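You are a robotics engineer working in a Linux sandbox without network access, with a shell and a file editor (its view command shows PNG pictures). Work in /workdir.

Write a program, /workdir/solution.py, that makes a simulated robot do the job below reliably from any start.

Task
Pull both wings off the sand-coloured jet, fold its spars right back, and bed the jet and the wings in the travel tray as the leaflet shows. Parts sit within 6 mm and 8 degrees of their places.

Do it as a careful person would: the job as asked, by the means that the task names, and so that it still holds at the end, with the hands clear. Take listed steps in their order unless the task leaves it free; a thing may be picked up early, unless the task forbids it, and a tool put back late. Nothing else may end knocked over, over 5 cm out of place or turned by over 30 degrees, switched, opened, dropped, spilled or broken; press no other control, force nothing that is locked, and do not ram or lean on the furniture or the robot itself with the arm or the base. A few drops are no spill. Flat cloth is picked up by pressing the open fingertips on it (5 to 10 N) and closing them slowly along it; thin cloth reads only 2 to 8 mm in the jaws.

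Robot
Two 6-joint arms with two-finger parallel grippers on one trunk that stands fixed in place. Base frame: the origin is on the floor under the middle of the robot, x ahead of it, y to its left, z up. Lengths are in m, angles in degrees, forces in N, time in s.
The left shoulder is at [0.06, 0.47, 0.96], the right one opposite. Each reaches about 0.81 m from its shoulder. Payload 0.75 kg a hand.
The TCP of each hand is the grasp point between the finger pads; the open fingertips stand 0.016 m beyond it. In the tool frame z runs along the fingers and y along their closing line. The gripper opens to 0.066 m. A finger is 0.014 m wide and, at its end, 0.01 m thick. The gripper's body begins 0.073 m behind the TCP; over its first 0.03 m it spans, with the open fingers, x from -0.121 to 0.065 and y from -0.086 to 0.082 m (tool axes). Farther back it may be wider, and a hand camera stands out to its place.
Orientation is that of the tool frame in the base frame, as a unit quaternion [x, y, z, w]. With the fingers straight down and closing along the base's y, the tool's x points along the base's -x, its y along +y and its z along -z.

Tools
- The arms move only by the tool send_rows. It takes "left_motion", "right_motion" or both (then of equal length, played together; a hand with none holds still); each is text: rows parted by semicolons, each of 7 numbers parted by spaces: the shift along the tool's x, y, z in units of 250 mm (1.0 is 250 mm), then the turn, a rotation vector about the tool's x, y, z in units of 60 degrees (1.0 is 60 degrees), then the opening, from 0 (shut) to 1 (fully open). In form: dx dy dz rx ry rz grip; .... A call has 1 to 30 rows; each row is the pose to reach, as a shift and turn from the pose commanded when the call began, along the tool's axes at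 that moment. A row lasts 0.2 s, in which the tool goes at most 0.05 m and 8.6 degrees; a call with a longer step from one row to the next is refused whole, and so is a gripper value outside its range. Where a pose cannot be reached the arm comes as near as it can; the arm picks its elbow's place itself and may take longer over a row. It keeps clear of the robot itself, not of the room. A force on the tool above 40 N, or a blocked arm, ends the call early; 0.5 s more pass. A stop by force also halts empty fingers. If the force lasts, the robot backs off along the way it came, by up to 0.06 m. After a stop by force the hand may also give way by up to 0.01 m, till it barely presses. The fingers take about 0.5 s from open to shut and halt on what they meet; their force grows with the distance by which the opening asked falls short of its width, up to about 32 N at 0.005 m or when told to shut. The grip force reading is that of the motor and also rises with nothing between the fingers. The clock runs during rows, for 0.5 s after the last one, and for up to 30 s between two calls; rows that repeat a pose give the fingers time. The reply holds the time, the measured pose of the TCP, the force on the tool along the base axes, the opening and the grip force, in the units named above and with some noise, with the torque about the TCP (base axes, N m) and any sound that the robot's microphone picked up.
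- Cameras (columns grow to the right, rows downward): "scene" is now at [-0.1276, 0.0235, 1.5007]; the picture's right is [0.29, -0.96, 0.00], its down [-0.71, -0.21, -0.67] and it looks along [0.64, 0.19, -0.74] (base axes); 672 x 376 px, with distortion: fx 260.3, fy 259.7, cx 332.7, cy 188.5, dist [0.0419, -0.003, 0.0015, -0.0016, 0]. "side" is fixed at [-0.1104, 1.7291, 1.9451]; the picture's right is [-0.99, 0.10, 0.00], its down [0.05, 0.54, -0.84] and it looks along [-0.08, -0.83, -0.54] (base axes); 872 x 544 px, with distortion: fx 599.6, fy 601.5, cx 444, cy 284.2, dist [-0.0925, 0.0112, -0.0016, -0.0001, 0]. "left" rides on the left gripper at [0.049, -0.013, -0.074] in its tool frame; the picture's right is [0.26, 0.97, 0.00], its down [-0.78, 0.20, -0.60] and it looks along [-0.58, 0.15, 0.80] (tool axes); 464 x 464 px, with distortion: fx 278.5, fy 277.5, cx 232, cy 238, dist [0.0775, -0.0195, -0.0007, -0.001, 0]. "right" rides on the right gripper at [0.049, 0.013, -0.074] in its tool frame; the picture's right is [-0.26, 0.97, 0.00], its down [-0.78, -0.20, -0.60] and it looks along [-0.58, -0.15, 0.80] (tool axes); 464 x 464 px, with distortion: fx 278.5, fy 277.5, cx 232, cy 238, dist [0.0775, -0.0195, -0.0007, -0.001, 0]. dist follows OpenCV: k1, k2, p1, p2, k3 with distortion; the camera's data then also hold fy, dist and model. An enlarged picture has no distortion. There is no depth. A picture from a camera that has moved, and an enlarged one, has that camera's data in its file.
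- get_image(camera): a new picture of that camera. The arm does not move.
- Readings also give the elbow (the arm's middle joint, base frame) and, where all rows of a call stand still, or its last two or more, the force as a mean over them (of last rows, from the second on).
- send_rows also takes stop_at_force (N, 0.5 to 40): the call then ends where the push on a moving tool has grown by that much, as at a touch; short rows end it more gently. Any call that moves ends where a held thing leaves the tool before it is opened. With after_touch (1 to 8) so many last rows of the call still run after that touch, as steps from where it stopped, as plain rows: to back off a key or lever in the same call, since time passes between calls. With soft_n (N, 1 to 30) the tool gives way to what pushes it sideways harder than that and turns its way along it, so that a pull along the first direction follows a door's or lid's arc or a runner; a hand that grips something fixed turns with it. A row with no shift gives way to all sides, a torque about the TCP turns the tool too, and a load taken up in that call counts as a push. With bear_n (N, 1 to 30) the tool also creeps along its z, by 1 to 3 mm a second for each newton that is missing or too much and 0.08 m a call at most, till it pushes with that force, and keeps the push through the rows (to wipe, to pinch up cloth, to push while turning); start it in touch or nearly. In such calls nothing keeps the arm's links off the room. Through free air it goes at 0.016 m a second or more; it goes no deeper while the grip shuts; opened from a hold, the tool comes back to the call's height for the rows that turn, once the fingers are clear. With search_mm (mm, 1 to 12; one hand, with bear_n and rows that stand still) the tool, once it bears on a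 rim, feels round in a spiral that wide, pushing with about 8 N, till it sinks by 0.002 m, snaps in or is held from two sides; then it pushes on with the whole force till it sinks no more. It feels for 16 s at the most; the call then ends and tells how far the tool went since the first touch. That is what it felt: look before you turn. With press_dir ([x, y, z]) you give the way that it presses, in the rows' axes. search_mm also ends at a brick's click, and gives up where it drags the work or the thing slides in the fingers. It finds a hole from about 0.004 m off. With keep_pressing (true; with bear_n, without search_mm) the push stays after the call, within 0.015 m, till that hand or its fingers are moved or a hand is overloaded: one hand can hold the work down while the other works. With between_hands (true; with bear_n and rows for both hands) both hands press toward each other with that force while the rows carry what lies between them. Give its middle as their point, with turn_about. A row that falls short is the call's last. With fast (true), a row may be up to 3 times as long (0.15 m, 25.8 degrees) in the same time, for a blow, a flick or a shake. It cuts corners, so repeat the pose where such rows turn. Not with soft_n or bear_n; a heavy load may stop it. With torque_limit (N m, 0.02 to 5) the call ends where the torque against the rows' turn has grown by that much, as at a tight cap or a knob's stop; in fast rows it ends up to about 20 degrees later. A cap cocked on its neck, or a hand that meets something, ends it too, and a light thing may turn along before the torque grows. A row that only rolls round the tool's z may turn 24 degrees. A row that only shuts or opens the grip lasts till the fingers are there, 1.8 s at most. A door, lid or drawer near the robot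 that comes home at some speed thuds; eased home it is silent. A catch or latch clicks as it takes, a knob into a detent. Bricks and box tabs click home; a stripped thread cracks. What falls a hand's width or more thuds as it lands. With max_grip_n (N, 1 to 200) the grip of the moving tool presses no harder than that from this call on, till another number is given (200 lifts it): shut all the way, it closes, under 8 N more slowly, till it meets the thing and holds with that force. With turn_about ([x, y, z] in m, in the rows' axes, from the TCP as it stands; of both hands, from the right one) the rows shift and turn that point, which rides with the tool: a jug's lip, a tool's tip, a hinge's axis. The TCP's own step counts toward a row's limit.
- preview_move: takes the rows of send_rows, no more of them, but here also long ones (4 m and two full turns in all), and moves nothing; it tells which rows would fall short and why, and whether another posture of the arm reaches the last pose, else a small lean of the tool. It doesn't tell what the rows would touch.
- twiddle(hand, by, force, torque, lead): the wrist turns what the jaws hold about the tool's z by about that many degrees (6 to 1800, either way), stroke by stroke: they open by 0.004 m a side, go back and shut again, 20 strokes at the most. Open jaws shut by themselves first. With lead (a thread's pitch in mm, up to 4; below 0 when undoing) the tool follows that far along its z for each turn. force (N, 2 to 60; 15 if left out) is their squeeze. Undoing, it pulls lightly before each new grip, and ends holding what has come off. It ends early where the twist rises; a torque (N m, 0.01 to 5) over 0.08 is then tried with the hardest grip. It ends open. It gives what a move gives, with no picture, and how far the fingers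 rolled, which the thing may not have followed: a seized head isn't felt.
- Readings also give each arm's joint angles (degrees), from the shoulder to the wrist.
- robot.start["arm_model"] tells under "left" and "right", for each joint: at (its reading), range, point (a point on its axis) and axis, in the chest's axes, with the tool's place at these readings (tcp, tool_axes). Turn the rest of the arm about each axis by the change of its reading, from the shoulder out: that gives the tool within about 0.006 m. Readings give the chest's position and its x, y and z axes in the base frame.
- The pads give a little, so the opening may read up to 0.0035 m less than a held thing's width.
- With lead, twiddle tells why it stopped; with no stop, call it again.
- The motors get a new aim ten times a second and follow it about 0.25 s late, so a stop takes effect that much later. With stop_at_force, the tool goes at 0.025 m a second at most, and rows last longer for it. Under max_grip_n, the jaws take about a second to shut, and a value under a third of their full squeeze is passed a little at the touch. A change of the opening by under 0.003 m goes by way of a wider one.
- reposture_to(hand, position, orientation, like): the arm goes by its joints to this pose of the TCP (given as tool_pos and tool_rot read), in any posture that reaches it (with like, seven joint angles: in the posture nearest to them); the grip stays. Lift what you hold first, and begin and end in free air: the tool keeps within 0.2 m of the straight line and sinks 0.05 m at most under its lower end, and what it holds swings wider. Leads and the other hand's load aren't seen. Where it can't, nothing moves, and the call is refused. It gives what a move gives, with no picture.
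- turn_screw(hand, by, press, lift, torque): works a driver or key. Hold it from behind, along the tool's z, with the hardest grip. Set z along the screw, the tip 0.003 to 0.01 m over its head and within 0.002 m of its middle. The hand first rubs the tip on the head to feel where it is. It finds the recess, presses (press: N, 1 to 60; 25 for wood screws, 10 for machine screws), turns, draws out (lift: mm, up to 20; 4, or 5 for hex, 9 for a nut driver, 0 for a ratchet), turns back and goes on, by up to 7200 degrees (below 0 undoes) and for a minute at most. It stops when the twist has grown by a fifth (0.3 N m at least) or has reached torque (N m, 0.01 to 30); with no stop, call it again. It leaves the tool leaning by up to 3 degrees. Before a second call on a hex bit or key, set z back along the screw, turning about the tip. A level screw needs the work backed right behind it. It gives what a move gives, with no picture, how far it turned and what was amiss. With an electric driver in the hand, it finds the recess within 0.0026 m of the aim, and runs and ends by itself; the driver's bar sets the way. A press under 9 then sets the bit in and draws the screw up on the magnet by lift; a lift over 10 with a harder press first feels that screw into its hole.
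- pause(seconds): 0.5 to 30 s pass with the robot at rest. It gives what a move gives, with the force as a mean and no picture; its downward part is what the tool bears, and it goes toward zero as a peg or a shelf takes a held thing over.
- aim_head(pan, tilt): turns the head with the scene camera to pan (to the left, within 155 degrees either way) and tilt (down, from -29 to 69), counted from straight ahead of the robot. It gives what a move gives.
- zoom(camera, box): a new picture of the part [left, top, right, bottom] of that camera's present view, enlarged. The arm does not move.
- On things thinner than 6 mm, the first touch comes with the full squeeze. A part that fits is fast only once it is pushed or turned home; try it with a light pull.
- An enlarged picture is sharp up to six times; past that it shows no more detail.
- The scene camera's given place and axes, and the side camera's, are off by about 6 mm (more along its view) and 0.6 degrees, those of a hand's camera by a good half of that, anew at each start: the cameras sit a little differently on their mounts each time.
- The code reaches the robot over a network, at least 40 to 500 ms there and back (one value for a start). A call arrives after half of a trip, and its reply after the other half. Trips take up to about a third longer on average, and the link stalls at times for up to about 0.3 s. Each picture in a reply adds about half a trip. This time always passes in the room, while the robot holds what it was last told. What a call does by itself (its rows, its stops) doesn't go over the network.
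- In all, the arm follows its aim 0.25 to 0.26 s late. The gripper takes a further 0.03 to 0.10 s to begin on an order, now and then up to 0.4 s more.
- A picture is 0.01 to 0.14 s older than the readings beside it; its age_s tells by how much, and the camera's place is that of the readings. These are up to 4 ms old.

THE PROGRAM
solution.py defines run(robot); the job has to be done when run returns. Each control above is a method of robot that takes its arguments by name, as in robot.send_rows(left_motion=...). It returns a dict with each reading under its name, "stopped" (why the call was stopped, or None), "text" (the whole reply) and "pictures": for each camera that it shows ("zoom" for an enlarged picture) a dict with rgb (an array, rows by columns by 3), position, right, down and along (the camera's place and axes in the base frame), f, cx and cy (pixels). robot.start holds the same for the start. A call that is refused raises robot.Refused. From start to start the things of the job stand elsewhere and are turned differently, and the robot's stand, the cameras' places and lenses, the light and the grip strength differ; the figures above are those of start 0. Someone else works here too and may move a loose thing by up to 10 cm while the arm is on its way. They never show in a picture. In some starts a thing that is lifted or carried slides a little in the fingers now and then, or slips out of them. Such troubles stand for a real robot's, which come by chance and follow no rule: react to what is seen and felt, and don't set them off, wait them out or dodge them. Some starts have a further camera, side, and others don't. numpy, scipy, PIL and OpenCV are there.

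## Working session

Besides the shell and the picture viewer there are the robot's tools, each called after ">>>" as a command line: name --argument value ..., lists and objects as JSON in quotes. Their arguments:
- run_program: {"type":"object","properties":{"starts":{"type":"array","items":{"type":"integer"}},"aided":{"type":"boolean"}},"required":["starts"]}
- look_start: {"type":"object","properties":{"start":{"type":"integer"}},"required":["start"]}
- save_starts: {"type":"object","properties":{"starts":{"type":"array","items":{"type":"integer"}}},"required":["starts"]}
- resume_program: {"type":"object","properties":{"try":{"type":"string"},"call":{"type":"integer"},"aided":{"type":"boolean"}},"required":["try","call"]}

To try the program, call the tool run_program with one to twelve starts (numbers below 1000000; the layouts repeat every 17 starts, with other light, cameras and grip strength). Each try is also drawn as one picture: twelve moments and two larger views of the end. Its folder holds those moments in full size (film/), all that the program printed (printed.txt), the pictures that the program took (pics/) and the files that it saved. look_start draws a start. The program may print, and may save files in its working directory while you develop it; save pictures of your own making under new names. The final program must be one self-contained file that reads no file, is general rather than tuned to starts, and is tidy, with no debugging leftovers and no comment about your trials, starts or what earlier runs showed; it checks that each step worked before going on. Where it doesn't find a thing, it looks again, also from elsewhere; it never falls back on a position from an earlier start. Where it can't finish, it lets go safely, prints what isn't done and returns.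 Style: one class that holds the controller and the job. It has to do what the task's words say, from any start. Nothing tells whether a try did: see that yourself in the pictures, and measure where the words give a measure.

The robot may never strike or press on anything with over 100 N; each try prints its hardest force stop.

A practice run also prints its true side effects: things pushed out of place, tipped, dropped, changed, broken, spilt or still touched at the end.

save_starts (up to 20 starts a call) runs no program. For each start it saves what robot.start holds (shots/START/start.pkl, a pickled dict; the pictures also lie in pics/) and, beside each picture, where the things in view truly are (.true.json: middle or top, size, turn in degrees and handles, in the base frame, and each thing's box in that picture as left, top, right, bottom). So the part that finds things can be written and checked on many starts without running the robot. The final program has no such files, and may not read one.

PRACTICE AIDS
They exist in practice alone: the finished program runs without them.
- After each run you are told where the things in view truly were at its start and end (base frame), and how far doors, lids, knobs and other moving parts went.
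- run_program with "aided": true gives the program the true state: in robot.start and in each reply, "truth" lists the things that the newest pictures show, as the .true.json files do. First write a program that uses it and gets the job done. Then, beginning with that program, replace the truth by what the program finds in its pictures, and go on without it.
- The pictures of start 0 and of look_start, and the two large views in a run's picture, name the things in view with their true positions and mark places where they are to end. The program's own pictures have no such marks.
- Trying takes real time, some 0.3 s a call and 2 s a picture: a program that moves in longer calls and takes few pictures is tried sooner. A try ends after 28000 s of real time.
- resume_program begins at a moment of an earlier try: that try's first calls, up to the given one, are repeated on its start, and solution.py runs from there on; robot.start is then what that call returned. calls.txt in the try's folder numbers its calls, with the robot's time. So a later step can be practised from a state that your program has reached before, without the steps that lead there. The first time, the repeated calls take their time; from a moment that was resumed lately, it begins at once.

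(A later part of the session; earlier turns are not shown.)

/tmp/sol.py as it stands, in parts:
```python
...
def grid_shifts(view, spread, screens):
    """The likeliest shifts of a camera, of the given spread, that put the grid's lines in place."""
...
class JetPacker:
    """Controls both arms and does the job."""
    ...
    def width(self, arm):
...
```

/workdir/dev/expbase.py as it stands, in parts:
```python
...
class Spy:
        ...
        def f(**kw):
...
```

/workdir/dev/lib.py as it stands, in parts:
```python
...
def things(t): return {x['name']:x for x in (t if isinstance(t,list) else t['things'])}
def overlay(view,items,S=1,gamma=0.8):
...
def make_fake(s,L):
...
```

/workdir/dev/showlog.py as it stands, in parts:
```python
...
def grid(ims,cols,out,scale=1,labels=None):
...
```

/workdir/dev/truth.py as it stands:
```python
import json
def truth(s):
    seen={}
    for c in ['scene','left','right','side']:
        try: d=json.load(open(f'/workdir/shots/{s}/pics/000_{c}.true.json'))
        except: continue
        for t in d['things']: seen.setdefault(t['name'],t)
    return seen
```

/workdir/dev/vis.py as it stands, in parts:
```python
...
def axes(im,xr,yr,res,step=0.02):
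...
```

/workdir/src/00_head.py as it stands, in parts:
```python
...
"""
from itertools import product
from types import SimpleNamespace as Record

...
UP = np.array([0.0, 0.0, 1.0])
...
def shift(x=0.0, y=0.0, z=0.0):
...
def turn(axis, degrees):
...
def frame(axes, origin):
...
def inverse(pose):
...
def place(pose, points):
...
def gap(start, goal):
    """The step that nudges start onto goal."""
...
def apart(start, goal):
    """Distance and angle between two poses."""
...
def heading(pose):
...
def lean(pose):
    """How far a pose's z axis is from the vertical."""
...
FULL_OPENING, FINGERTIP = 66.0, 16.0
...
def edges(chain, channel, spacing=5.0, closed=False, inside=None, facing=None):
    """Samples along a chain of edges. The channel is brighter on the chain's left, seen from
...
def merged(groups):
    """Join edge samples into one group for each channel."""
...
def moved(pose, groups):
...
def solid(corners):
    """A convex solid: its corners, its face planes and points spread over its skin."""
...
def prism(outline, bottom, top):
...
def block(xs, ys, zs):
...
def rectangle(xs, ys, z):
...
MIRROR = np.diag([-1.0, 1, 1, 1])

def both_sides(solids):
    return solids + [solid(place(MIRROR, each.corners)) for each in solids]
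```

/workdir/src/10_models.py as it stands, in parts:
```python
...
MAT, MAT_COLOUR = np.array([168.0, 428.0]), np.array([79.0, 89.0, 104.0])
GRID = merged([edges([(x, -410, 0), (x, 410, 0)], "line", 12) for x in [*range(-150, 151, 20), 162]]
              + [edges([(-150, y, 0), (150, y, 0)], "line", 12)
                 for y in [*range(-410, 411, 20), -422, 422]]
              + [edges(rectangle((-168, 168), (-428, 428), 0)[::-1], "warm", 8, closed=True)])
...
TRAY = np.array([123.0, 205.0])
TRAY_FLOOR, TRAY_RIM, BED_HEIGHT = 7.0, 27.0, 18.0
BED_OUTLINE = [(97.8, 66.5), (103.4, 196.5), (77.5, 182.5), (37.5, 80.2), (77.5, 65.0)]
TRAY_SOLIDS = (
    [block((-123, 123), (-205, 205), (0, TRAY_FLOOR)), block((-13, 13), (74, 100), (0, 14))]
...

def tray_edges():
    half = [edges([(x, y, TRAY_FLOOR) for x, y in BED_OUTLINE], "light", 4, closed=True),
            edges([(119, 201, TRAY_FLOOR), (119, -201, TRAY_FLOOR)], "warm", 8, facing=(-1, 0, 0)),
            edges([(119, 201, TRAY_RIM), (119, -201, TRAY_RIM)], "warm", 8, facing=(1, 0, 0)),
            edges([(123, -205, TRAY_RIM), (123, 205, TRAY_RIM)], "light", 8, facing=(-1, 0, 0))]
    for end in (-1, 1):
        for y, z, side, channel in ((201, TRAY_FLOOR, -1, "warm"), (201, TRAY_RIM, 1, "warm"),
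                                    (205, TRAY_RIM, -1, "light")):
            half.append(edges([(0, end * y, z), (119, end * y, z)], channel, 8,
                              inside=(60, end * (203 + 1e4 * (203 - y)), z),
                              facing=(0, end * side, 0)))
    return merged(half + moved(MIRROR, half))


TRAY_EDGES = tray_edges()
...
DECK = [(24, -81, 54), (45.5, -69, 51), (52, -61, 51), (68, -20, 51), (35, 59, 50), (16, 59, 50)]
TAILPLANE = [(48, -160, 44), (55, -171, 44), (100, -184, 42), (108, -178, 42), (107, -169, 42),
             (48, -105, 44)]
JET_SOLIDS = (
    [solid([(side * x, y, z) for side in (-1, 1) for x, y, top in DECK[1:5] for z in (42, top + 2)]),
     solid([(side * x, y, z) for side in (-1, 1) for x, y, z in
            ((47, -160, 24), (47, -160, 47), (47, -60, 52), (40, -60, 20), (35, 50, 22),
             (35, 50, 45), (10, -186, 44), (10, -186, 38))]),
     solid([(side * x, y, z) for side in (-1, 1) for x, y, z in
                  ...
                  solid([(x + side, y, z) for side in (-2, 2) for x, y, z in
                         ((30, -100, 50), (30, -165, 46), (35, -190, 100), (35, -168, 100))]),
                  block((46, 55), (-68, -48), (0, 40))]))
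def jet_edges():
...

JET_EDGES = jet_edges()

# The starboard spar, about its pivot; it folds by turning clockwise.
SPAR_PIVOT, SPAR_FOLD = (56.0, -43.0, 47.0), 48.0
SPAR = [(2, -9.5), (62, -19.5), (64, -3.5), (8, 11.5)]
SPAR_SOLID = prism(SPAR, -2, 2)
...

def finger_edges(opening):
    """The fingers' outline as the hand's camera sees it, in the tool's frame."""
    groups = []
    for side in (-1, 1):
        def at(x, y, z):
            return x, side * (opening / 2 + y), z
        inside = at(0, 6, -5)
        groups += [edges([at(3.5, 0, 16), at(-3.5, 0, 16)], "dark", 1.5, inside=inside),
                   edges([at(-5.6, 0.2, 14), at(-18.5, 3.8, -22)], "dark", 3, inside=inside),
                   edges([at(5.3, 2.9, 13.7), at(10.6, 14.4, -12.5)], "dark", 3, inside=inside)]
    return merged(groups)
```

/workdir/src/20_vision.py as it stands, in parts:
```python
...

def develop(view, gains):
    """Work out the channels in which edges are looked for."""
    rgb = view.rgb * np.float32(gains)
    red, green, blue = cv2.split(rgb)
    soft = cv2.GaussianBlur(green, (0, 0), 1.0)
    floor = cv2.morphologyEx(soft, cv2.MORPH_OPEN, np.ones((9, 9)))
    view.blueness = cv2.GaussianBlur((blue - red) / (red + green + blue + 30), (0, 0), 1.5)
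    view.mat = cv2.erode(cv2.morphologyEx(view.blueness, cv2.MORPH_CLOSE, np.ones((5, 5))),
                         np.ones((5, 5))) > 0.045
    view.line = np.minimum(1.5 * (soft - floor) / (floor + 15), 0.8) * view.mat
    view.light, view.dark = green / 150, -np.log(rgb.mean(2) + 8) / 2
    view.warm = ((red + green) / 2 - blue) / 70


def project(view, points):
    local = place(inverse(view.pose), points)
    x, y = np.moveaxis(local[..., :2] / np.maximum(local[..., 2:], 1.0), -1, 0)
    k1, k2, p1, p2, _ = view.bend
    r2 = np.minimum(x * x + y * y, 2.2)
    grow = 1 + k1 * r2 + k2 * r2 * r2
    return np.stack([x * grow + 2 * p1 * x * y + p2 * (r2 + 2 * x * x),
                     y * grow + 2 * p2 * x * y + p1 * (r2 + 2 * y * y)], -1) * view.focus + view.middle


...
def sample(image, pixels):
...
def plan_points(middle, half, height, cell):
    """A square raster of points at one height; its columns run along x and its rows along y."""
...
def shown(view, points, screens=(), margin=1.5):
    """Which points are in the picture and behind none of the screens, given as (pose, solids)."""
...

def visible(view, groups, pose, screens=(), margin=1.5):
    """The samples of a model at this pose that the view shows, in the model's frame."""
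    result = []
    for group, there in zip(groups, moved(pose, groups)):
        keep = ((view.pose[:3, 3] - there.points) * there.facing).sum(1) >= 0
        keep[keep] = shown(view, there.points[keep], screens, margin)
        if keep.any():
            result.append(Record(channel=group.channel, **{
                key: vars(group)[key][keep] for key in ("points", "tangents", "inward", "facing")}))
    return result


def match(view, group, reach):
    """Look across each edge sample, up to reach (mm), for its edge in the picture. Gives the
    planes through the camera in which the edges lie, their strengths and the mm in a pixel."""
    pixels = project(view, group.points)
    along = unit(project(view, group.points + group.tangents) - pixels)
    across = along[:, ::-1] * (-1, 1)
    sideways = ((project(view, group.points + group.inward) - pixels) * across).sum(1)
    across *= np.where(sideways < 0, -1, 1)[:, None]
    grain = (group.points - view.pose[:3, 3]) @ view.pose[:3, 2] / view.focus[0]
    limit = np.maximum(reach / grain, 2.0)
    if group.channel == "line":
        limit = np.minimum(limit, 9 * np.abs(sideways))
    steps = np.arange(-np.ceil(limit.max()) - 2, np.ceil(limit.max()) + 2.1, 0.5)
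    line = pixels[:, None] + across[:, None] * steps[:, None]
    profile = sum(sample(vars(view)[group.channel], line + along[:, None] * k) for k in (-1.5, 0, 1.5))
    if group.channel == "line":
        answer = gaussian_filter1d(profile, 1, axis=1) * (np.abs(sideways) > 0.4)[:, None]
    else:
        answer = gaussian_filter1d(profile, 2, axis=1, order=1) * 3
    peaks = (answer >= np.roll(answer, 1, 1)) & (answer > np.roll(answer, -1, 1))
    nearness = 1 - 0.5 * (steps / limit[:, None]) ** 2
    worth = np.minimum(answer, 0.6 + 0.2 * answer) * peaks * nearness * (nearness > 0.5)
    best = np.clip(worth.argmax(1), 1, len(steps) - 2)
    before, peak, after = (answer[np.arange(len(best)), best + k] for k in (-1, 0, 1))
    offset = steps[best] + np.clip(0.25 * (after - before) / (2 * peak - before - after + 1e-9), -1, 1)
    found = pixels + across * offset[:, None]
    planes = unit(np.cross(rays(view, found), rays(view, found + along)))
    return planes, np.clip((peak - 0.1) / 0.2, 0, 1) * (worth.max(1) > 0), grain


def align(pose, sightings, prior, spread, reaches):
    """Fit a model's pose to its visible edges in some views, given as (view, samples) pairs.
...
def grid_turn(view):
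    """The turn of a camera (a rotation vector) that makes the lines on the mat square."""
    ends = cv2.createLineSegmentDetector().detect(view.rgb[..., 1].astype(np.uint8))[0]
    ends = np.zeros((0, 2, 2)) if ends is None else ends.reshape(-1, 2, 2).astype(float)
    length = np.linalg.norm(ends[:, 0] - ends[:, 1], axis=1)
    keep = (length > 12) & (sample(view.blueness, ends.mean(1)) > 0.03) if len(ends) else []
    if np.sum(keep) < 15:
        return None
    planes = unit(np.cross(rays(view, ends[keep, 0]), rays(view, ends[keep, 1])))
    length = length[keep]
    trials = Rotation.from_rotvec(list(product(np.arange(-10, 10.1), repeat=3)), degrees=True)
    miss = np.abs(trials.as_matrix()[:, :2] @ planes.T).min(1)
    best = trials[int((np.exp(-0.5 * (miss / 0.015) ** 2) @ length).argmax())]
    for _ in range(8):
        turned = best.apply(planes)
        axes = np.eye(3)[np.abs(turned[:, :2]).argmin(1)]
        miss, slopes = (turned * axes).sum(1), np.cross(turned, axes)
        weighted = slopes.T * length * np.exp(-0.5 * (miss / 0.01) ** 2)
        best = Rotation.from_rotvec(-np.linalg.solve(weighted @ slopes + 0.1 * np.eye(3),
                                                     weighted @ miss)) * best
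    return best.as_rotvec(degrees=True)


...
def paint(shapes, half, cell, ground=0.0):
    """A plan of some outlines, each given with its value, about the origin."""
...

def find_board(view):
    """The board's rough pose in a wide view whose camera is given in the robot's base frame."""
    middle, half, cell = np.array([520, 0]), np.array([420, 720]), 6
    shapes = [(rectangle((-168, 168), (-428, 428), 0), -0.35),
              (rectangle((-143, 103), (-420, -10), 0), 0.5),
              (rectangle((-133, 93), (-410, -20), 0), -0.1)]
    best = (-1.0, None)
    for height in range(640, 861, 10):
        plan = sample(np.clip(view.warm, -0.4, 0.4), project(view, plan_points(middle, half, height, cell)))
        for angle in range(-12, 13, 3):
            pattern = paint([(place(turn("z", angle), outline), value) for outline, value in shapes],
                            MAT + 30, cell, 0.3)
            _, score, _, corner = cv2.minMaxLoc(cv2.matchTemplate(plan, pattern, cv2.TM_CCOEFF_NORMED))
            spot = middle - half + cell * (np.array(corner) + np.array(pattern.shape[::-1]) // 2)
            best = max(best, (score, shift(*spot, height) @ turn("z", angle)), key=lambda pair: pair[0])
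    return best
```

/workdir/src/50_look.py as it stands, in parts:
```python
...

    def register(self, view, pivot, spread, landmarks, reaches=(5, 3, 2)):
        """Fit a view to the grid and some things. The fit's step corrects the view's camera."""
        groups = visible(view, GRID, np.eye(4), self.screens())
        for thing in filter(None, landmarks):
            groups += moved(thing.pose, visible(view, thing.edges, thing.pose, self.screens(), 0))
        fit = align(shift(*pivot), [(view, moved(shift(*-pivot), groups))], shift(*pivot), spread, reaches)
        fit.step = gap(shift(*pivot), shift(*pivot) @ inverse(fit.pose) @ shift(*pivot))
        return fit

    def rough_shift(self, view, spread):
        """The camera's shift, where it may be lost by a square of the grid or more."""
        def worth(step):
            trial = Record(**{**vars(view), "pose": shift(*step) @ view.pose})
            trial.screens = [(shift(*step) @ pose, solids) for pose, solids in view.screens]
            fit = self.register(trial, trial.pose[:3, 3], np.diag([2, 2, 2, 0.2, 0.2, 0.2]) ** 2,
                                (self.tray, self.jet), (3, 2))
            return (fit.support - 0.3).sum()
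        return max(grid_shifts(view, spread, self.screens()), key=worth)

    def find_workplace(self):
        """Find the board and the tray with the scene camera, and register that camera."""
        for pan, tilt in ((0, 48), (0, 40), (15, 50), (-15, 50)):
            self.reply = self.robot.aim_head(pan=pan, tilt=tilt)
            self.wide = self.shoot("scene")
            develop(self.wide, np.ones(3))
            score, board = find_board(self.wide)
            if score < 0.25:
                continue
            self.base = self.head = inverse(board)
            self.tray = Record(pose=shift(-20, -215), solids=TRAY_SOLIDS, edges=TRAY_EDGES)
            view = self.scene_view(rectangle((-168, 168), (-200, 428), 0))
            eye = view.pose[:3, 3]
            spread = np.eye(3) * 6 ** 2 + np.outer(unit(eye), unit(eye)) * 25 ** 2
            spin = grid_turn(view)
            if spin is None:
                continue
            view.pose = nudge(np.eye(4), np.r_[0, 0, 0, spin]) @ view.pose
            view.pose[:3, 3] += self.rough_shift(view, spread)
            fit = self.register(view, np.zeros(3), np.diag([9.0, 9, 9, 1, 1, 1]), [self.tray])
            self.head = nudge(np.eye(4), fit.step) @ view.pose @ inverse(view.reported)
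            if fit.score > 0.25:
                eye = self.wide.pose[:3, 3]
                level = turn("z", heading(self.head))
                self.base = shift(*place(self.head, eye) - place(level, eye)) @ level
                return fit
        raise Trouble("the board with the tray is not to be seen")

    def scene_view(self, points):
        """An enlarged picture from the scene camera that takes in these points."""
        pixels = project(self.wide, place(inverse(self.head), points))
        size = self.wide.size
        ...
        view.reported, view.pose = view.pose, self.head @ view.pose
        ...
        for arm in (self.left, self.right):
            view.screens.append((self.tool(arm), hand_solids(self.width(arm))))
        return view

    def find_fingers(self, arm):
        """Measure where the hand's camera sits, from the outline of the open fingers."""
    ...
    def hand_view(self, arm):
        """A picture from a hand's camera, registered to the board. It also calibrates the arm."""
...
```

```bash
cd /workdir && cp -r src /tmp/src_v1 && python3 - <<'EOF'
import re
p='src/00_head.py'; s=open(p).read()
s=s.replace("from itertools import product\n","from functools import lru_cache\nfrom itertools import product\n")
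s=s.replace('''def both_sides(solids):
    return solids + [solid(place(MIRROR, each.corners)) for each in solids]
''','''def carried(pose, solids):
    """Solids moved or mirrored by a pose."""
    return [Record(corners=place(pose, each.corners), skin=place(pose, each.skin),
                   planes=each.planes @ inverse(pose)) for each in solids]


def both_sides(solids):
    return solids + carried(MIRROR, solids)


def skin_of(pose, solids):
    return place(pose, np.vstack([each.skin for each in solids]))
''')
open(p,'w').write(s)

p='src/10_models.py'; s=open(p).read()
a=s.index('TRAY_SOLIDS = ('); b=s.index('def tray_edges')
s=s[:a]+'''TRAY_WALLS = ([block((-123, 123), (end * 201, end * 205), (0, TRAY_RIM)) for end in (-1, 1)]
              + both_sides([block((119, 123), (-205, 205), (0, TRAY_RIM))]))
TRAY_SOLIDS = TRAY_WALLS + both_sides(
    [block((32, 108), (88, 96.5), (0, BED_HEIGHT)), block((60, 110), (159, 167.5), (0, BED_HEIGHT))]
    + [block((x - 3, x + 3), (y - 3, y + 3), (0, 25)) for x, y in
       ((35.5, 92.3), (104.8, 92.3), (63.2, 163.2), (106.9, 163.2), (60.7, 67))])
TRAY_SPACE = [block((-123, 123), (-205, 205), (0, TRAY_RIM))]
JET_BED = shift(z=TRAY_FLOOR)
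WING_BEDS = {side: shift(side * 70.5, 130.7, BED_HEIGHT + 2.5) @ turn("z", side * 90)
             for side in (-1, 1)}

# The room behind the tray, where the leaflet stands.
LEAFLET_SPACE = [solid([(x, y, z) for y in (-420, 90) for x, z in
                        ((205, -10), (270, 275), (420, 275), (420, -10))])]


'''+s[b:]
a=s.index('# The starboard spar'); b=s.index('def finger_edges')
s=s[:a]+'''# The starboard fin's root, and the starboard spar about its pivot; it folds clockwise.
FIN = shift(28.4, 0, 50) @ turn("y", 7.5)
WHEELS = [(0, 87, 0), (-50.5, -58, 0), (50.5, -58, 0)]
SPAR_PIVOT, SPAR_FOLD = (56.0, -43.0, 47.0), 48.0
SPAR = [(2, -9.5), (62, -19.5), (64, -3.5), (8, 11.5)]
SPAR_SOLIDS = [prism(SPAR, -2, 2)]
SPAR_EDGES = [edges([(x, y, 1.5) for x, y in SPAR], "light", 3)]

# The starboard wing, about its middle, in the jet's axes. Its edges are sharp, its top is
# sand-coloured with dark seams, and its underside is plain grey.
WING = [(-64.5, -27.3), (65.5, -32.5), (57.0, -11.5), (51.8, -7.0), (-50.5, 32.5), (-65.3, -7.0)]
WING_SEAMS = [[(-50, 25.3), (50, -10.3)], [(-62, -12.3), (57, -22.8)], [(-55, -4.5), (-38, -6)],
              [(-30.5, -8), (-30.5, -26)], [(-14.5, -9), (-14.5, -17)], [(10, -14), (10, -28)],
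              [(51, -12), (53, -27)]]
WING_SOLIDS = [solid([(x, y, 0) for x, y in WING]
                     + [(0.9 * x, 0.6 * y - 3, z) for x, y in WING for z in (-2.5, 2.5)])]
WING_EDGES = merged(
    [edges([(x, y, 0) for x, y in WING], channel, 4, True, (0, -10, 0), (0, 0, face))
     for channel, face in (("warm", 1), ("light", -1))]
    + [edges([(x, y, 1.5) for x, y in seam], "seam", 4, facing=UP) for seam in WING_SEAMS])
WING_FACE = np.array([(x, y, 0) for x, y in product(range(-64, 65, 5), range(-32, 33, 5))
                      if cv2.pointPolygonTest(np.float32(WING), (x, y), True) > 2], float)
WING_SWEEP, WING_ON_MAT = 11.7, 2.5
SIDES = {-1: "port", 1: "starboard"}


def handed(side):
    """Makes a starboard part into that of the given side."""
    return MIRROR if side < 0 else np.eye(4)


def spar_frame(side, angle):
    return handed(side) @ shift(*SPAR_PIVOT) @ turn("z", -angle)


def new_tray(pose):
    return Record(name="tray", pose=pose, solids=TRAY_SOLIDS, edges=TRAY_EDGES)


def new_jet(pose, spars):
    solids = [each for side in SIDES for each in carried(spar_frame(side, spars[side]), SPAR_SOLIDS)]
    return Record(name="jet", pose=pose, spars=spars, solids=JET_SOLIDS + solids, edges=JET_EDGES)


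def new_wing(side, pose):
    return Record(name=SIDES[side] + " wing", side=side, pose=pose,
                  solids=carried(handed(side), WING_SOLIDS), edges=moved(handed(side), WING_EDGES))


# The hand, in the tool's frame, and the arm's links.
FINGER = [solid([(x, y, z) for z, back, front, thickness in
                 ((FINGERTIP, -7, 7, 9), (-50, -32, 26, 30), (-73, -32, 26, 30))
                 for x in (back, front) for y in (0, thickness)])]
HAND_BODY = [block((-30, 22), (-86, 86), (-73, -99)), block((-45, 30), (-38, 38), (-99, -215)),
             block((-121, -45), (-24, 24), (-93, -138))]
HAND_CAMERA = [block((22, 65), (-30, -2), (-68, -100))]
LINK = [block((-42, 42), (-42, 42), (-30, 330))]


@lru_cache(maxsize=None)
def hand_solids(side, opening):
    """The two fingers, then the rest of the left (side 1) or the right hand."""
    across = np.diag([1.0, -1, 1, 1])
    finger = carried(shift(y=opening / 2), FINGER)
    return (finger + carried(across, finger) + HAND_BODY
            + (HAND_CAMERA if side > 0 else carried(across, HAND_CAMERA)))


'''+s[b:]
s=s.replace("((30, -100, 50), (30, -165, 46), (35, -190, 100), (35, -168, 100))","((28.4, -108, 50), (28, -170, 44), (35, -190, 100), (35, -168, 100))")
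open(p,'w').write(s)

p='src/20_vision.py'; s=open(p).read()
a=s.index('def develop'); b=s.index('def project')
s=s[:a]+'''def develop(view, gains):
    """Work out the channels in which edges and colours are looked for."""
    rgb = view.rgb * np.float32(gains)
    red, green, blue = cv2.split(rgb)
    soft = cv2.GaussianBlur(green, (0, 0), 1.0)
    floor, roof = (cv2.morphologyEx(soft, kind, np.ones((9, 9)))
                   for kind in (cv2.MORPH_OPEN, cv2.MORPH_CLOSE))
    view.yellow = cv2.GaussianBlur((green - blue) / (green + blue + 20), (0, 0), 1.5)
    mat = cv2.dilate(cv2.morphologyEx(view.yellow, cv2.MORPH_OPEN, np.ones((5, 5))),
                     np.ones((5, 5))) < -0.038
    view.sand = np.clip((view.yellow - 0.058) / 0.02, -1, 1)
    view.grey = np.clip(np.minimum((0.022 - view.yellow) / 0.012, (floor - 125) / 25), -1, 1)
    view.line = np.minimum(1.5 * (soft - floor) / (floor + 15), 0.8) * mat
    view.seam = np.minimum(0.8 * (roof - soft) / (roof + 15), 0.15) * (view.yellow > 0.03)
    view.light, view.dark = green / 150, -np.log(rgb.mean(2) + 8) / 2
    view.warm = ((red + green) / 2 - blue) / 70


'''+s[b:]
s=s.replace("sample(view.blueness, ends.mean(1)) > 0.03","sample(view.yellow, ends.mean(1)) < -0.025")
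s=s.replace('''    if group.channel == "line":
        answer = gaussian''','''    if group.channel in ("line", "seam"):
        answer = gaussian''')
a=s.index('def visible'); b=s.index('def match')
s=s[:a]+'''def visible(view, groups, pose, screens=(), margin=1.5, backdrops=()):
    """The samples of a model at this pose that the view shows, in the model's frame. An edge
    in colour does not show against the backdrops, which have that colour too."""
    result, eye = [], view.pose[:3, 3]
    for group, there in zip(groups, moved(pose, groups)):
        keep = ((eye - there.points) * there.facing).sum(1) >= 0
        if keep.any():
            keep[keep] = shown(view, there.points[keep], screens, margin)
        if backdrops and group.channel == "warm":
            keep[keep] = shown(view, 2 * there.points[keep] - eye, backdrops, margin)
        if keep.any():
            result.append(Record(channel=group.channel, **{
                key: vars(group)[key][keep] for key in ("points", "tangents", "inward", "facing")}))
    return result


def unscreened(view, screens):
    """The picture's mask: one where none of the screens shows, and zero elsewhere."""
    mask = np.ones(view.size[::-1], np.float32)
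    for pose, solids in [*view.screens, *screens]:
        for each in solids:
            points = place(pose, each.skin[::len(each.skin) // 300 + 1])
            points = np.vstack([points, place(pose, each.corners)])
            points = points[(points - view.pose[:3, 3]) @ view.pose[:3, 2] > 15]
            if len(points) > 2:
                cv2.fillConvexPoly(mask, cv2.convexHull(project(view, points).astype(np.int32)), 0)
    return cv2.erode(mask, np.ones((7, 7)))


'''+s[b:]
a=s.index('def find_board')
s=s[:a]+'''def search(evidence, shapes, height, count, angles=range(0, 360, 6)):
    """Level poses at one height where some outlines best cover the evidence in some views,
    given as (view, picture) pairs. Gives (score, pose) pairs, the best first."""
    middle, half, cell = np.array([20, 20]), np.array([380, 600]), 4
    points = plan_points(middle, half, height, cell)
    plan = sum(sample(picture, project(view, points)) for view, picture in evidence)
    reach = max(np.linalg.norm(np.array(outline)[:, :2], axis=1).max() for outline, _ in shapes) + cell
    found = []
    for angle in angles:
        pattern = paint([(place(turn("z", angle), outline), value) for outline, value in shapes],
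                        (reach, reach), cell)
        _, score, _, corner = cv2.minMaxLoc(cv2.matchTemplate(plan, pattern, cv2.TM_CCORR))
        spot = middle - half + cell * (np.array(corner) + len(pattern) // 2)
        found.append((score, shift(*spot, height) @ turn("z", angle)))
    best = []
    for score, pose in sorted(found, key=lambda pair: -pair[0]):
        if len(best) < count and all((apart(pose, other) > (15, 13)).any() for _, other in best):
            best.append((score, pose))
    return best


'''+s[a:]
open(p,'w').write(s)
EOF
cat > src/60_find.py <<'EOF'

    # ------------------------------------------------------------ finding the things

    def fit(self, thing, views, spread, reaches=(6, 3, 2), prior=None):
        """Fit a thing, from where it is believed to be, to some views."""
        others = self.screens(thing)
        backdrops = self.screens(thing, self.tray)
        prior = thing.pose if prior is None else prior
        fit = Record(pose=thing.pose)
        for stage in (reaches[:-1], reaches[-1:]):
            own = [] if "wing" in thing.name else [(fit.pose, thing.solids)]
            sightings = [(view, visible(view, thing.edges, fit.pose, others + own, 0.5, backdrops))
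                         for view in views]
            fit = align(fit.pose, sightings, prior, np.diag(np.square(spread)), stage)
        return fit

    def find_jet(self, views):
        """Look for the jet all over the board, and measure its spars."""
        self.jet, self.wings = None, {}
        evidence = [(view, view.sand * unscreened(view, [(np.eye(4), LEAFLET_SPACE)])) for view in views]
        options = []
        for _, pose in search(evidence, JET_PLAN, 52, 4, range(0, 360, 4)):
            pose[2, 3] = self.ground(pose[:3, 3])
            jet = new_jet(pose, {-1: 0, 1: 0})
            options.append(self.fit(jet, views, (15, 15, 2, 1.5, 1.5, 8), (9, 6, 3, 2)))
        best = max(options, key=lambda fit: (fit.support - 0.25).sum())
        if best.score > 0.3 and best.support.sum() > 40:
            self.jet = new_jet(best.pose, {-1: 0, 1: 0})
            self.jet.score = best.score
            self.measure_spars(views)

    def measure_spars(self, views):
        """Measure the spars' angles. Tells which spars were seen."""
        jet, seen = self.jet, []
        screens = self.screens(jet) + [(jet.pose, JET_SOLIDS)]

        def worth(side, angle):
            outline = moved(spar_frame(side, angle), SPAR_EDGES)
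            sightings = [(view, visible(view, outline, jet.pose, screens, 0)) for view in views]
            return (align(jet.pose, sightings, jet.pose, 1e-6 * np.eye(6), [2.5]).support - 0.25).sum()

        for side in SIDES:
            angle = max(np.arange(0, SPAR_FOLD + 1, 3), key=lambda angle: worth(side, angle))
            angle = max(angle + np.arange(-2, 2.1, 0.5), key=lambda angle: worth(side, angle))
            if worth(side, angle) > 4:
                jet.spars[side] = angle
                seen.append(side)
        jet.solids = new_jet(jet.pose, jet.spars).solids
        return seen

    def find_wings(self, views):
        """Look for both wings all over the board, either way up, the plainer one first."""
        self.wings = {}
        for _ in SIDES:
            screens = self.screens(self.tray) + [(np.eye(4), LEAFLET_SPACE)]
            evidence = {face: [(view, colour * unscreened(view, screens + [(self.tray.pose, tray)]))
                               for view in views for colour in [view.sand if face > 0 else view.grey]]
                        for face, tray in ((1, TRAY_WALLS), (-1, TRAY_SPACE))}
            options = [self.weigh_wing(*guess, views, evidence) for guess in self.wing_guesses(evidence)]
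            best = max(options, key=lambda wing: wing.worth)
            self.options = options
            if best.worth > 0.25:
                self.wings[best.side] = best

    def wing_guesses(self, evidence):
        """Rough poses of the wings not yet found, and whether a wing would rest level there."""
        guesses, found = [], []
        for side in SIDES.keys() - self.wings.keys():
            guesses.append((side, self.tray.pose @ WING_BEDS[side], True))
            for face, height in ((1, WING_ON_MAT), (-1, WING_ON_MAT), (1, 25), (-1, 25), (1, 48)):
                flip = turn("x", 90 - 90 * face)
                outline = place(flip @ handed(side), [(x, y, 0) for x, y in WING])
                shapes = [(outline * (1.12, 1.25, 1), -0.5), (outline, 1)]
                found += [(score, side, pose @ flip, height)
                          for score, pose in search(evidence[face], shapes, height, 4)]
        top = max(score for score, *_ in found)
        for score, side, pose, height in found:
            if score > 0.5 * top:
                guesses += [(side, pose, level) for level in {False, height == WING_ON_MAT}]
        return guesses

    def weigh_wing(self, side, pose, level, views, evidence):
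        """A wing fitted from a guess, with what speaks for it: its colour, edges and seams."""
        wing = new_wing(side, pose)
        fit = self.fit(wing, views, (10, 10, 0.5, 0.4, 0.4, 8) if level else (12, 12, 12, 10, 10, 10),
                       (8, 5, 3, 2))
        wing.pose, wing.level, wing.score = fit.pose, level, fit.score
        face = place(wing.pose @ handed(side), WING_FACE)
        cover = sum(sample(picture, project(view, face)).mean()
                    for view, picture in evidence[1 if wing.pose[2, 2] > 0 else -1])
        wing.worth = (cover + (fit.support - 0.3).sum() / 60) * (1.1 if level else 1)
        wing.worth -= 0.1 * max(0, -8 - face[:, 2].min())
        return wing

    def ground(self, point):
        """The height of what lies under a point: the tray's floor, the mat or the table."""
        if (np.abs(place(inverse(self.tray.pose), point)[:2]) < TRAY).all():
            return TRAY_FLOOR
        return 0.0 if (np.abs(point[:2]) < MAT).all() else -10.0
EOF
python3 - <<'EOF'
p='/workdir/src/10_models.py'; s=open(p).read()
s=s.replace('''JET_EDGES = jet_edges()
''','''JET_EDGES = jet_edges()
JET_PLAN = [(rectangle((-75, 75), (-100, 190), 0), -0.4)] + [
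    (place(mirror, outline), 1) for mirror in (np.eye(4), MIRROR)
    for outline in ([(0, -185, 0), (22, -160, 0), *DECK, (0, 45, 0)], TAILPLANE)]
''')
open(p,'w').write(s)
p='/workdir/src/50_look.py'; s=open(p).read()
s=s.replace("hand_solids(self.width(arm))","hand_solids(arm.side, round(self.width(arm)))")
s=s.replace("self.tray = Record(pose=shift(-20, -215), solids=TRAY_SOLIDS, edges=TRAY_EDGES)","self.tray = new_tray(shift(-20, -215))")
a=s.index("            fit = self.register(view, np.zeros(3)"); b=s.index("            if fit.score > 0.25")
s=s[:a]+'''            self.head = view.pose @ inverse(view.reported)
            for reaches in ((6, 4, 3), (3, 2, 1.5)):
                views = [self.scene_view(rectangle((-168, 168), ys, 0)) for ys in ((-10, 428), (-428, -10))]
                sightings = [(view, visible(view, GRID, np.eye(4), [(self.tray.pose, TRAY_SPACE)]))
                             for view in views]
                fit = align(np.eye(4), sightings, np.eye(4), np.diag([100.0] * 3 + [4] * 3), reaches)
                self.head = inverse(fit.pose) @ self.head
'''+s[b:]
open(p,'w').write(s)
EOF
cd dev && cat > cache9.py <<'EOF'
from lib import *
from truth import truth
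out={}
for s in (0,1,2,3,5,7,9,11,12,13,14,15):
    L=pickle.load(open(f'../runs/009_start{s}/log.pkl','rb')); T=truth(s); B=np.array(T['travel board']['centre'])*1e3+[0,0,3]
    p=make_fake(s,L); p.queue=[0,1,1,2,1,2]; f=p.find_workplace(); print(s,'%.2f'%f.score,gap(np.eye(4),f.pose),inverse(p.base)[:3,3]-B)
    for arm,i in((p.left,4),(p.right,8)):
        p.queue=[i]; f=p.find_fingers(arm)
    j=T['sand-coloured jet']; J=shift(*(np.array(j['centre'])*1e3-B)[:2])@turn('z',j['yaw']+90)
    p.jet=new_jet(J,{-1:0,1:0})
    V=[]
    for i in (1,2,3):
        p.queue=[i]; V.append(p.scene_view(np.zeros((2,3))))
    for i in range(12,len(L)):
        arm=p.left if L[i]['cam']=='left' else p.right
        p.queue=[i]; V.append(p.hand_view(arm))
    tr={}
    for i in range(len(L)):
        if L[i].get('truth'): tr.update(things(L[i]['truth']))
    out[s]=dict(views=V,truth={**T,**tr},B=B,cams=[L[i]['cam'] for i in [1,2,3]+list(range(12,len(L)))])
    print('   ',np.array([v.fit.score for v in V[3:]]))
pickle.dump(out,open('/tmp/c9.pkl','wb'))
EOF
python3 cache9.py
cat > t23.py <<'EOF'
from lib import *
C=pickle.load(open('/tmp/c9.pkl','rb'))
def tp(c,name):
    t=[v for k,v in c['truth'].items() if name in k][0]; p=np.array(t['centre'])*1e3-c['B']
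    if name=='jet': p[2]-=50
    return shift(*p)@turn('z',t['yaw']+90),t['tilt']
np.set_printoptions(precision=1)
ims=[]
for s,c in C.items():
    p=JetPacker.__new__(JetPacker); p.tray=new_tray(shift(-20,-215)); t=time.time()
    V=c['views'][1:2]+([v for v,k in zip(c['views'],c['cams']) if k=='left'] if len(sys.argv)>1 else [])
    p.find_jet(V); J,_=tp(c,'jet'); t1=time.time()
    print(s,len(V),'jet %.2f'%p.jet.score,gap(J,p.jet.pose),p.jet.spars,'%.1fs'%(t1-t)); p.find_wings(V)
    for side,w in p.wings.items():
        W,tl=tp(c,w.name); print('     ',w.name,'worth %.2f score %.2f'%(w.worth,w.score),w.level,w.pose[:3,3]-W[:3,3],'yaw %.0f/%.0f tilt %.0f/%d'%(heading(w.pose),heading(W),lean(w.pose),tl),'up' if w.pose[2,2]>0 else 'DOWN')
    print('      %.1fs'%(time.time()-t1),len(p.options))
    v=V[0]; ims.append(overlay(v,[(visible(v,JET_EDGES,p.jet.pose),p.jet.pose,(255,0,0))]+[(visible(v,w.edges,w.pose),w.pose,(0,255,0) if w.side>0 else (255,0,255)) for w in p.wings.values()]))
grid([i[:,100:560] for i in ims],3,'../v/a.png')
EOF
python3 t23.py
```

```text
0 0.46 [ 0.08  0.01 -0.07  0.    0.    0.  ] [ 6.76 -5.73 -4.14]
    [0.68 0.67 0.38 0.36]
1 0.51 [ 0.05  0.01 -0.03 -0.02  0.02 -0.01] [ 5.85  6.36 -1.34]
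    [0.47 0.35 0.44 0.34]
2 0.41 [-0.08 -0.03  0.14 -0.01  0.02 -0.01] [ 2.03  4.16 -3.36]
    []
3 0.47 [-0.05 -0.01  0.11 -0.01  0.02 -0.01] [14.8  -8.23 -3.63]
    [0.63 0.45 0.35]
5 0.46 [-0.24 -0.04  0.34 -0.02  0.04 -0.01] [ 7.42 12.46  3.61]
    [0.63 0.71 0.43 0.35]
7 0.43 [ 0.07  0.01 -0.06  0.01  0.01  0.  ] [13.68  4.05 -2.85]
    [0.63 0.68 0.38 0.37]
9 0.44 [ 0.08  0.01 -0.08  0.01  0.01  0.01] [9.72 6.8  5.19]
    []
11 0.45 [-0.29 -0.03  0.39 -0.03  0.04 -0.02] [5.53 4.44 5.03]
    [0.39 0.38]
12 0.47 [ 0.13  0.03 -0.12 -0.01 -0.   -0.01] [4.4  5.62 1.85]
    [0.7  0.7  0.39 0.37]
13 0.50 [-0.14 -0.02  0.26 -0.03  0.03 -0.01] [12.7   8.65 -9.43]
    [0.61 0.55 0.41 0.36]
14 0.52 [ 0.02  0.   -0.01 -0.    0.01 -0.  ] [ 5.83 -2.75  2.53]
    [0.67 0.67 0.39 0.37]
15 0.46 [ 0.06  0.01 -0.02 -0.01  0.01 -0.01] [-4.22  1.49 11.91]
    [0.36 0.33]
0 1 jet 0.57 [-2.3 -1.1  0.6  0.3 -0.8  0.1] {-1: np.float64(0.0), 1: np.float64(-1.5)} 1.1s
      port wing worth 2.57 score 0.85 True [ 0.8  0.6 -0.4] yaw -7/-7 tilt 0/0 up
      starboard wing worth 1.19 score 0.77 False [ 55.4   7.8 -42.1] yaw 1/0 tilt 4/3 up
      5.2s 10
1 1 jet 0.66 [ 0.7 -0.9  0.8  0.5 -1.  -0.4] {-1: np.float64(2.0), 1: np.float64(-2.0)} 1.1s
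      port wing worth 2.57 score 0.86 True [ 1.   1.1 -0.5] yaw 0/0 tilt 0/0 up
      starboard wing worth 1.45 score 0.78 False [-10.4  -0.8  10.1] yaw 2/2 tilt 8/8 up
      5.6s 17
2 1 jet 0.64 [-1.3 -2.5  0.7 -0.6 -1.1 -2.1] {-1: np.float64(3.5), 1: 0} 1.0s
      port wing worth 1.99 score 0.80 True [ 0.3  0.4 -0.5] yaw -6/-6 tilt 0/0 up
      starboard wing worth 1.53 score 0.72 True [-0.3  0.3 -0.5] yaw 1/1 tilt 0/0 up
      5.8s 17
3 1 jet 0.54 [-1.4 -2.5  0.6 -0.6 -2.  -2.4] {-1: np.float64(3.5), 1: 0} 1.0s
      starboard wing worth 1.54 score 0.69 True [ 0.5  1.  -0.5] yaw 3/3 tilt 0/0 up
      port wing worth 0.84 score 0.72 False [ 8.6  1.2 -2.9] yaw 1/0 tilt 8/13 up
      4.8s 13
5 1 jet 0.72 [ 0.5  0.5  0.1  1.1 -0.9 -0.2] {-1: np.float64(4.5), 1: np.float64(-1.5)} 1.1s
      port wing worth 2.49 score 0.82 True [ 0.6  0.8 -0.4] yaw -0/0 tilt 0/0 up
      starboard wing worth 1.80 score 0.77 False [-3.9  0.   4.3] yaw -0/0 tilt 7/7 up
      5.8s 17
7 1 jet 0.62 [-2.9 -1.1  1.   1.  -1.9 -0.2] {-1: 0, 1: np.float64(-1.5)} 1.1s
      port wing worth 2.31 score 0.77 True [ 0.4  0.7 -0.4] yaw 10/10 tilt 0/0 up
      starboard wing worth 1.82 score 0.74 False [ 5.   7.5 49.6] yaw -9/119 tilt 11/180 up
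      5.1s 17
9 1 jet 0.72 [-0.4 -1.7 -0.  -2.1 -1.3 -2. ] {-1: np.float64(7.0), 1: np.float64(-2.0)} 0.8s
      port wing worth 2.46 score 0.80 True [ 0.3  0.4 -0.5] yaw 6/6 tilt 0/0 up
      starboard wing worth 0.94 score 0.57 True [ 0.9  2.7 -0.5] yaw -42/-42 tilt 0/0 up
      5.5s 17
11 1 jet 0.64 [-0.1 -1.5  0.5  0.5 -1.3 -0.9] {-1: np.float64(2.5), 1: np.float64(-2.0)} 1.1s
      port wing worth 2.12 score 0.84 True [ 1.   0.8 -0.5] yaw 1/1 tilt 0/0 up
      starboard wing worth 0.80 score 0.92 False [-247.6   -1.9  -27.2] yaw -179/0 tilt 2/3 DOWN
      5.5s 16
12 1 jet 0.60 [-2.5 -1.4  0.7 -0.2 -0.7  0. ] {-1: np.float64(-0.5), 1: np.float64(-1.0)} 1.0s
      port wing worth 2.01 score 0.93 True [ 0.6  1.6 -0.5] yaw 44/-136 tilt 0/180 DOWN
      starboard wing worth 1.77 score 0.83 True [ 0.1  0.1 -0.5] yaw -0/0 tilt 0/0 up
      3.9s 17
13 1 jet 0.63 [-10.1  -3.5   4.3  -1.8   1.7  -0.4] {-1: 0, 1: np.float64(-2.0)} 0.7s
      port wing worth 2.51 score 0.83 True [ 0.8  1.  -0.4] yaw -0/0 tilt 0/0 up
      starboard wing worth 1.60 score 0.81 False [-15.7  -1.7  14.7] yaw 10/10 tilt 22/22 up
      4.0s 17
14 1 jet 0.72 [-2.6 -0.4  0.3 -0.6  0.7  0.2] {-1: np.float64(0.5), 1: np.float64(0.5)} 0.8s
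      port wing worth 2.46 score 0.82 True [ 0.8  0.4 -0.4] yaw -21/-21 tilt 0/0 up
      starboard wing worth 0.97 score 0.65 False [-12.7  12.9   3.7] yaw -23/-7 tilt 8/24 up
      4.5s 17
15 1 jet 0.59 [-1.9 -1.3  0.3 -1.  -0.4 -1.9] {-1: np.float64(5.5), 1: np.float64(-2.0)} 0.8s
      starboard wing worth 1.94 score 0.81 False [ 20.4   1.5 -16.8] yaw 7/8 tilt 8/12 up
      port wing worth 1.29 score 0.83 False [ 2.   0.9 -1.4] yaw 17/17 tilt 2/3 up
      3.6s 17
```

```bash
cd /workdir && python3 - <<'EOF'
p='/workdir/src/50_look.py'; s=open(p).read()
s=s.replace('''        groups = visible(view, GRID, np.eye(4), self.screens())
''','''        groups = visible(view, GRID, np.eye(4), self.grid_screens())
''').replace("grid_shifts(view, spread, self.screens())","grid_shifts(view, spread, self.grid_screens())")
s=s.replace("visible(view, GRID, np.eye(4), [(self.tray.pose, TRAY_SPACE)])","visible(view, GRID, np.eye(4), self.grid_screens())")
s=s.replace('''    def register(self''','''    def grid_screens(self):
        return self.screens(self.tray) + [(self.tray.pose, TRAY_SPACE)]

    def register(self''')
open(p,'w').write(s)
EOF
cd dev; python3 cache9.py | tail -6; cat data5.py; cat > t24.py <<'EOF'
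from lib import *
C=pickle.load(open('/tmp/c9.pkl','rb'))
def tp(c,name):
    t=[v for k,v in c['truth'].items() if name in k][0]; p=np.array(t['centre'])*1e3-c['B']
    if name=='jet': p[2]-=50
    return shift(*p)@turn('z',t['yaw']+90),t['tilt']
ims=[]
for s,k in((9,2),(14,3),(5,2),(12,3)):
    c=C[s]; v=c['views'][k]; J,_=tp(c,'jet')
    P=plan_points((0,-20),(120,190),50,0.4)[::-1]
    im=sample(v.rgb,project(v,place(J,P))).astype(np.uint8).copy()
    for g in visible(v,JET_EDGES,J,[(J,JET_SOLIDS)],0.5):
        e=place(inverse(J),v.pose[:3,3]); Q=g.points+(e-g.points)*((50-g.points[:,2])/(e[2]-g.points[:,2]))[:,None]
        for q in Q: cv2.circle(im,(int(round((q[0]+120)/.4)),int(round((170-q[1])/.4))),1,(255,0,0),-1)
    ims.append(im[80:])
grid(ims,2,'../v/a.png',0.9)
EOF
python3 t24.py
```

```text
13 0.50 [-0.14 -0.02  0.26 -0.03  0.03 -0.01] [12.7   8.65 -9.43]
    [0.61 0.58 0.72 0.77]
14 0.52 [ 0.07  0.02 -0.08  0.    0.    0.  ] [ 5.83 -2.74  2.54]
    [0.67 0.7  0.7  0.81]
15 0.46 [-0.07 -0.01  0.14 -0.02  0.02 -0.01] [-4.22  1.48 11.89]
    [0.65 0.71]
from loc import *
L=pickle.load(open('/workdir/runs/005_start4/log.pkl','rb')); Q=pickle.load(open('/workdir/dev/poses005.pkl','rb'))
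B=np.array([0.455,-0.05,0.75])
def cam(i):
    c=Cam(L[i]); j=i-1 if L[i]['zoom'] else i
    c0=Cam(L[j]); p,R=Q[j]; D=R@c0.R.T
    c.p=p+D@(c.p-c0.p); c.R=D@c.R; return c
def tri(obs):
    A=np.zeros((3,3)); b=np.zeros(3)
    for c,uv in obs:
        d=c.ray(np.array(uv,float)); M=np.eye(3)-np.outer(d,d); A+=M; b+=M@c.p
    P=np.linalg.solve(A,b); return P,max(np.linalg.norm(c.proj(P)-uv) for c,uv in obs)
```

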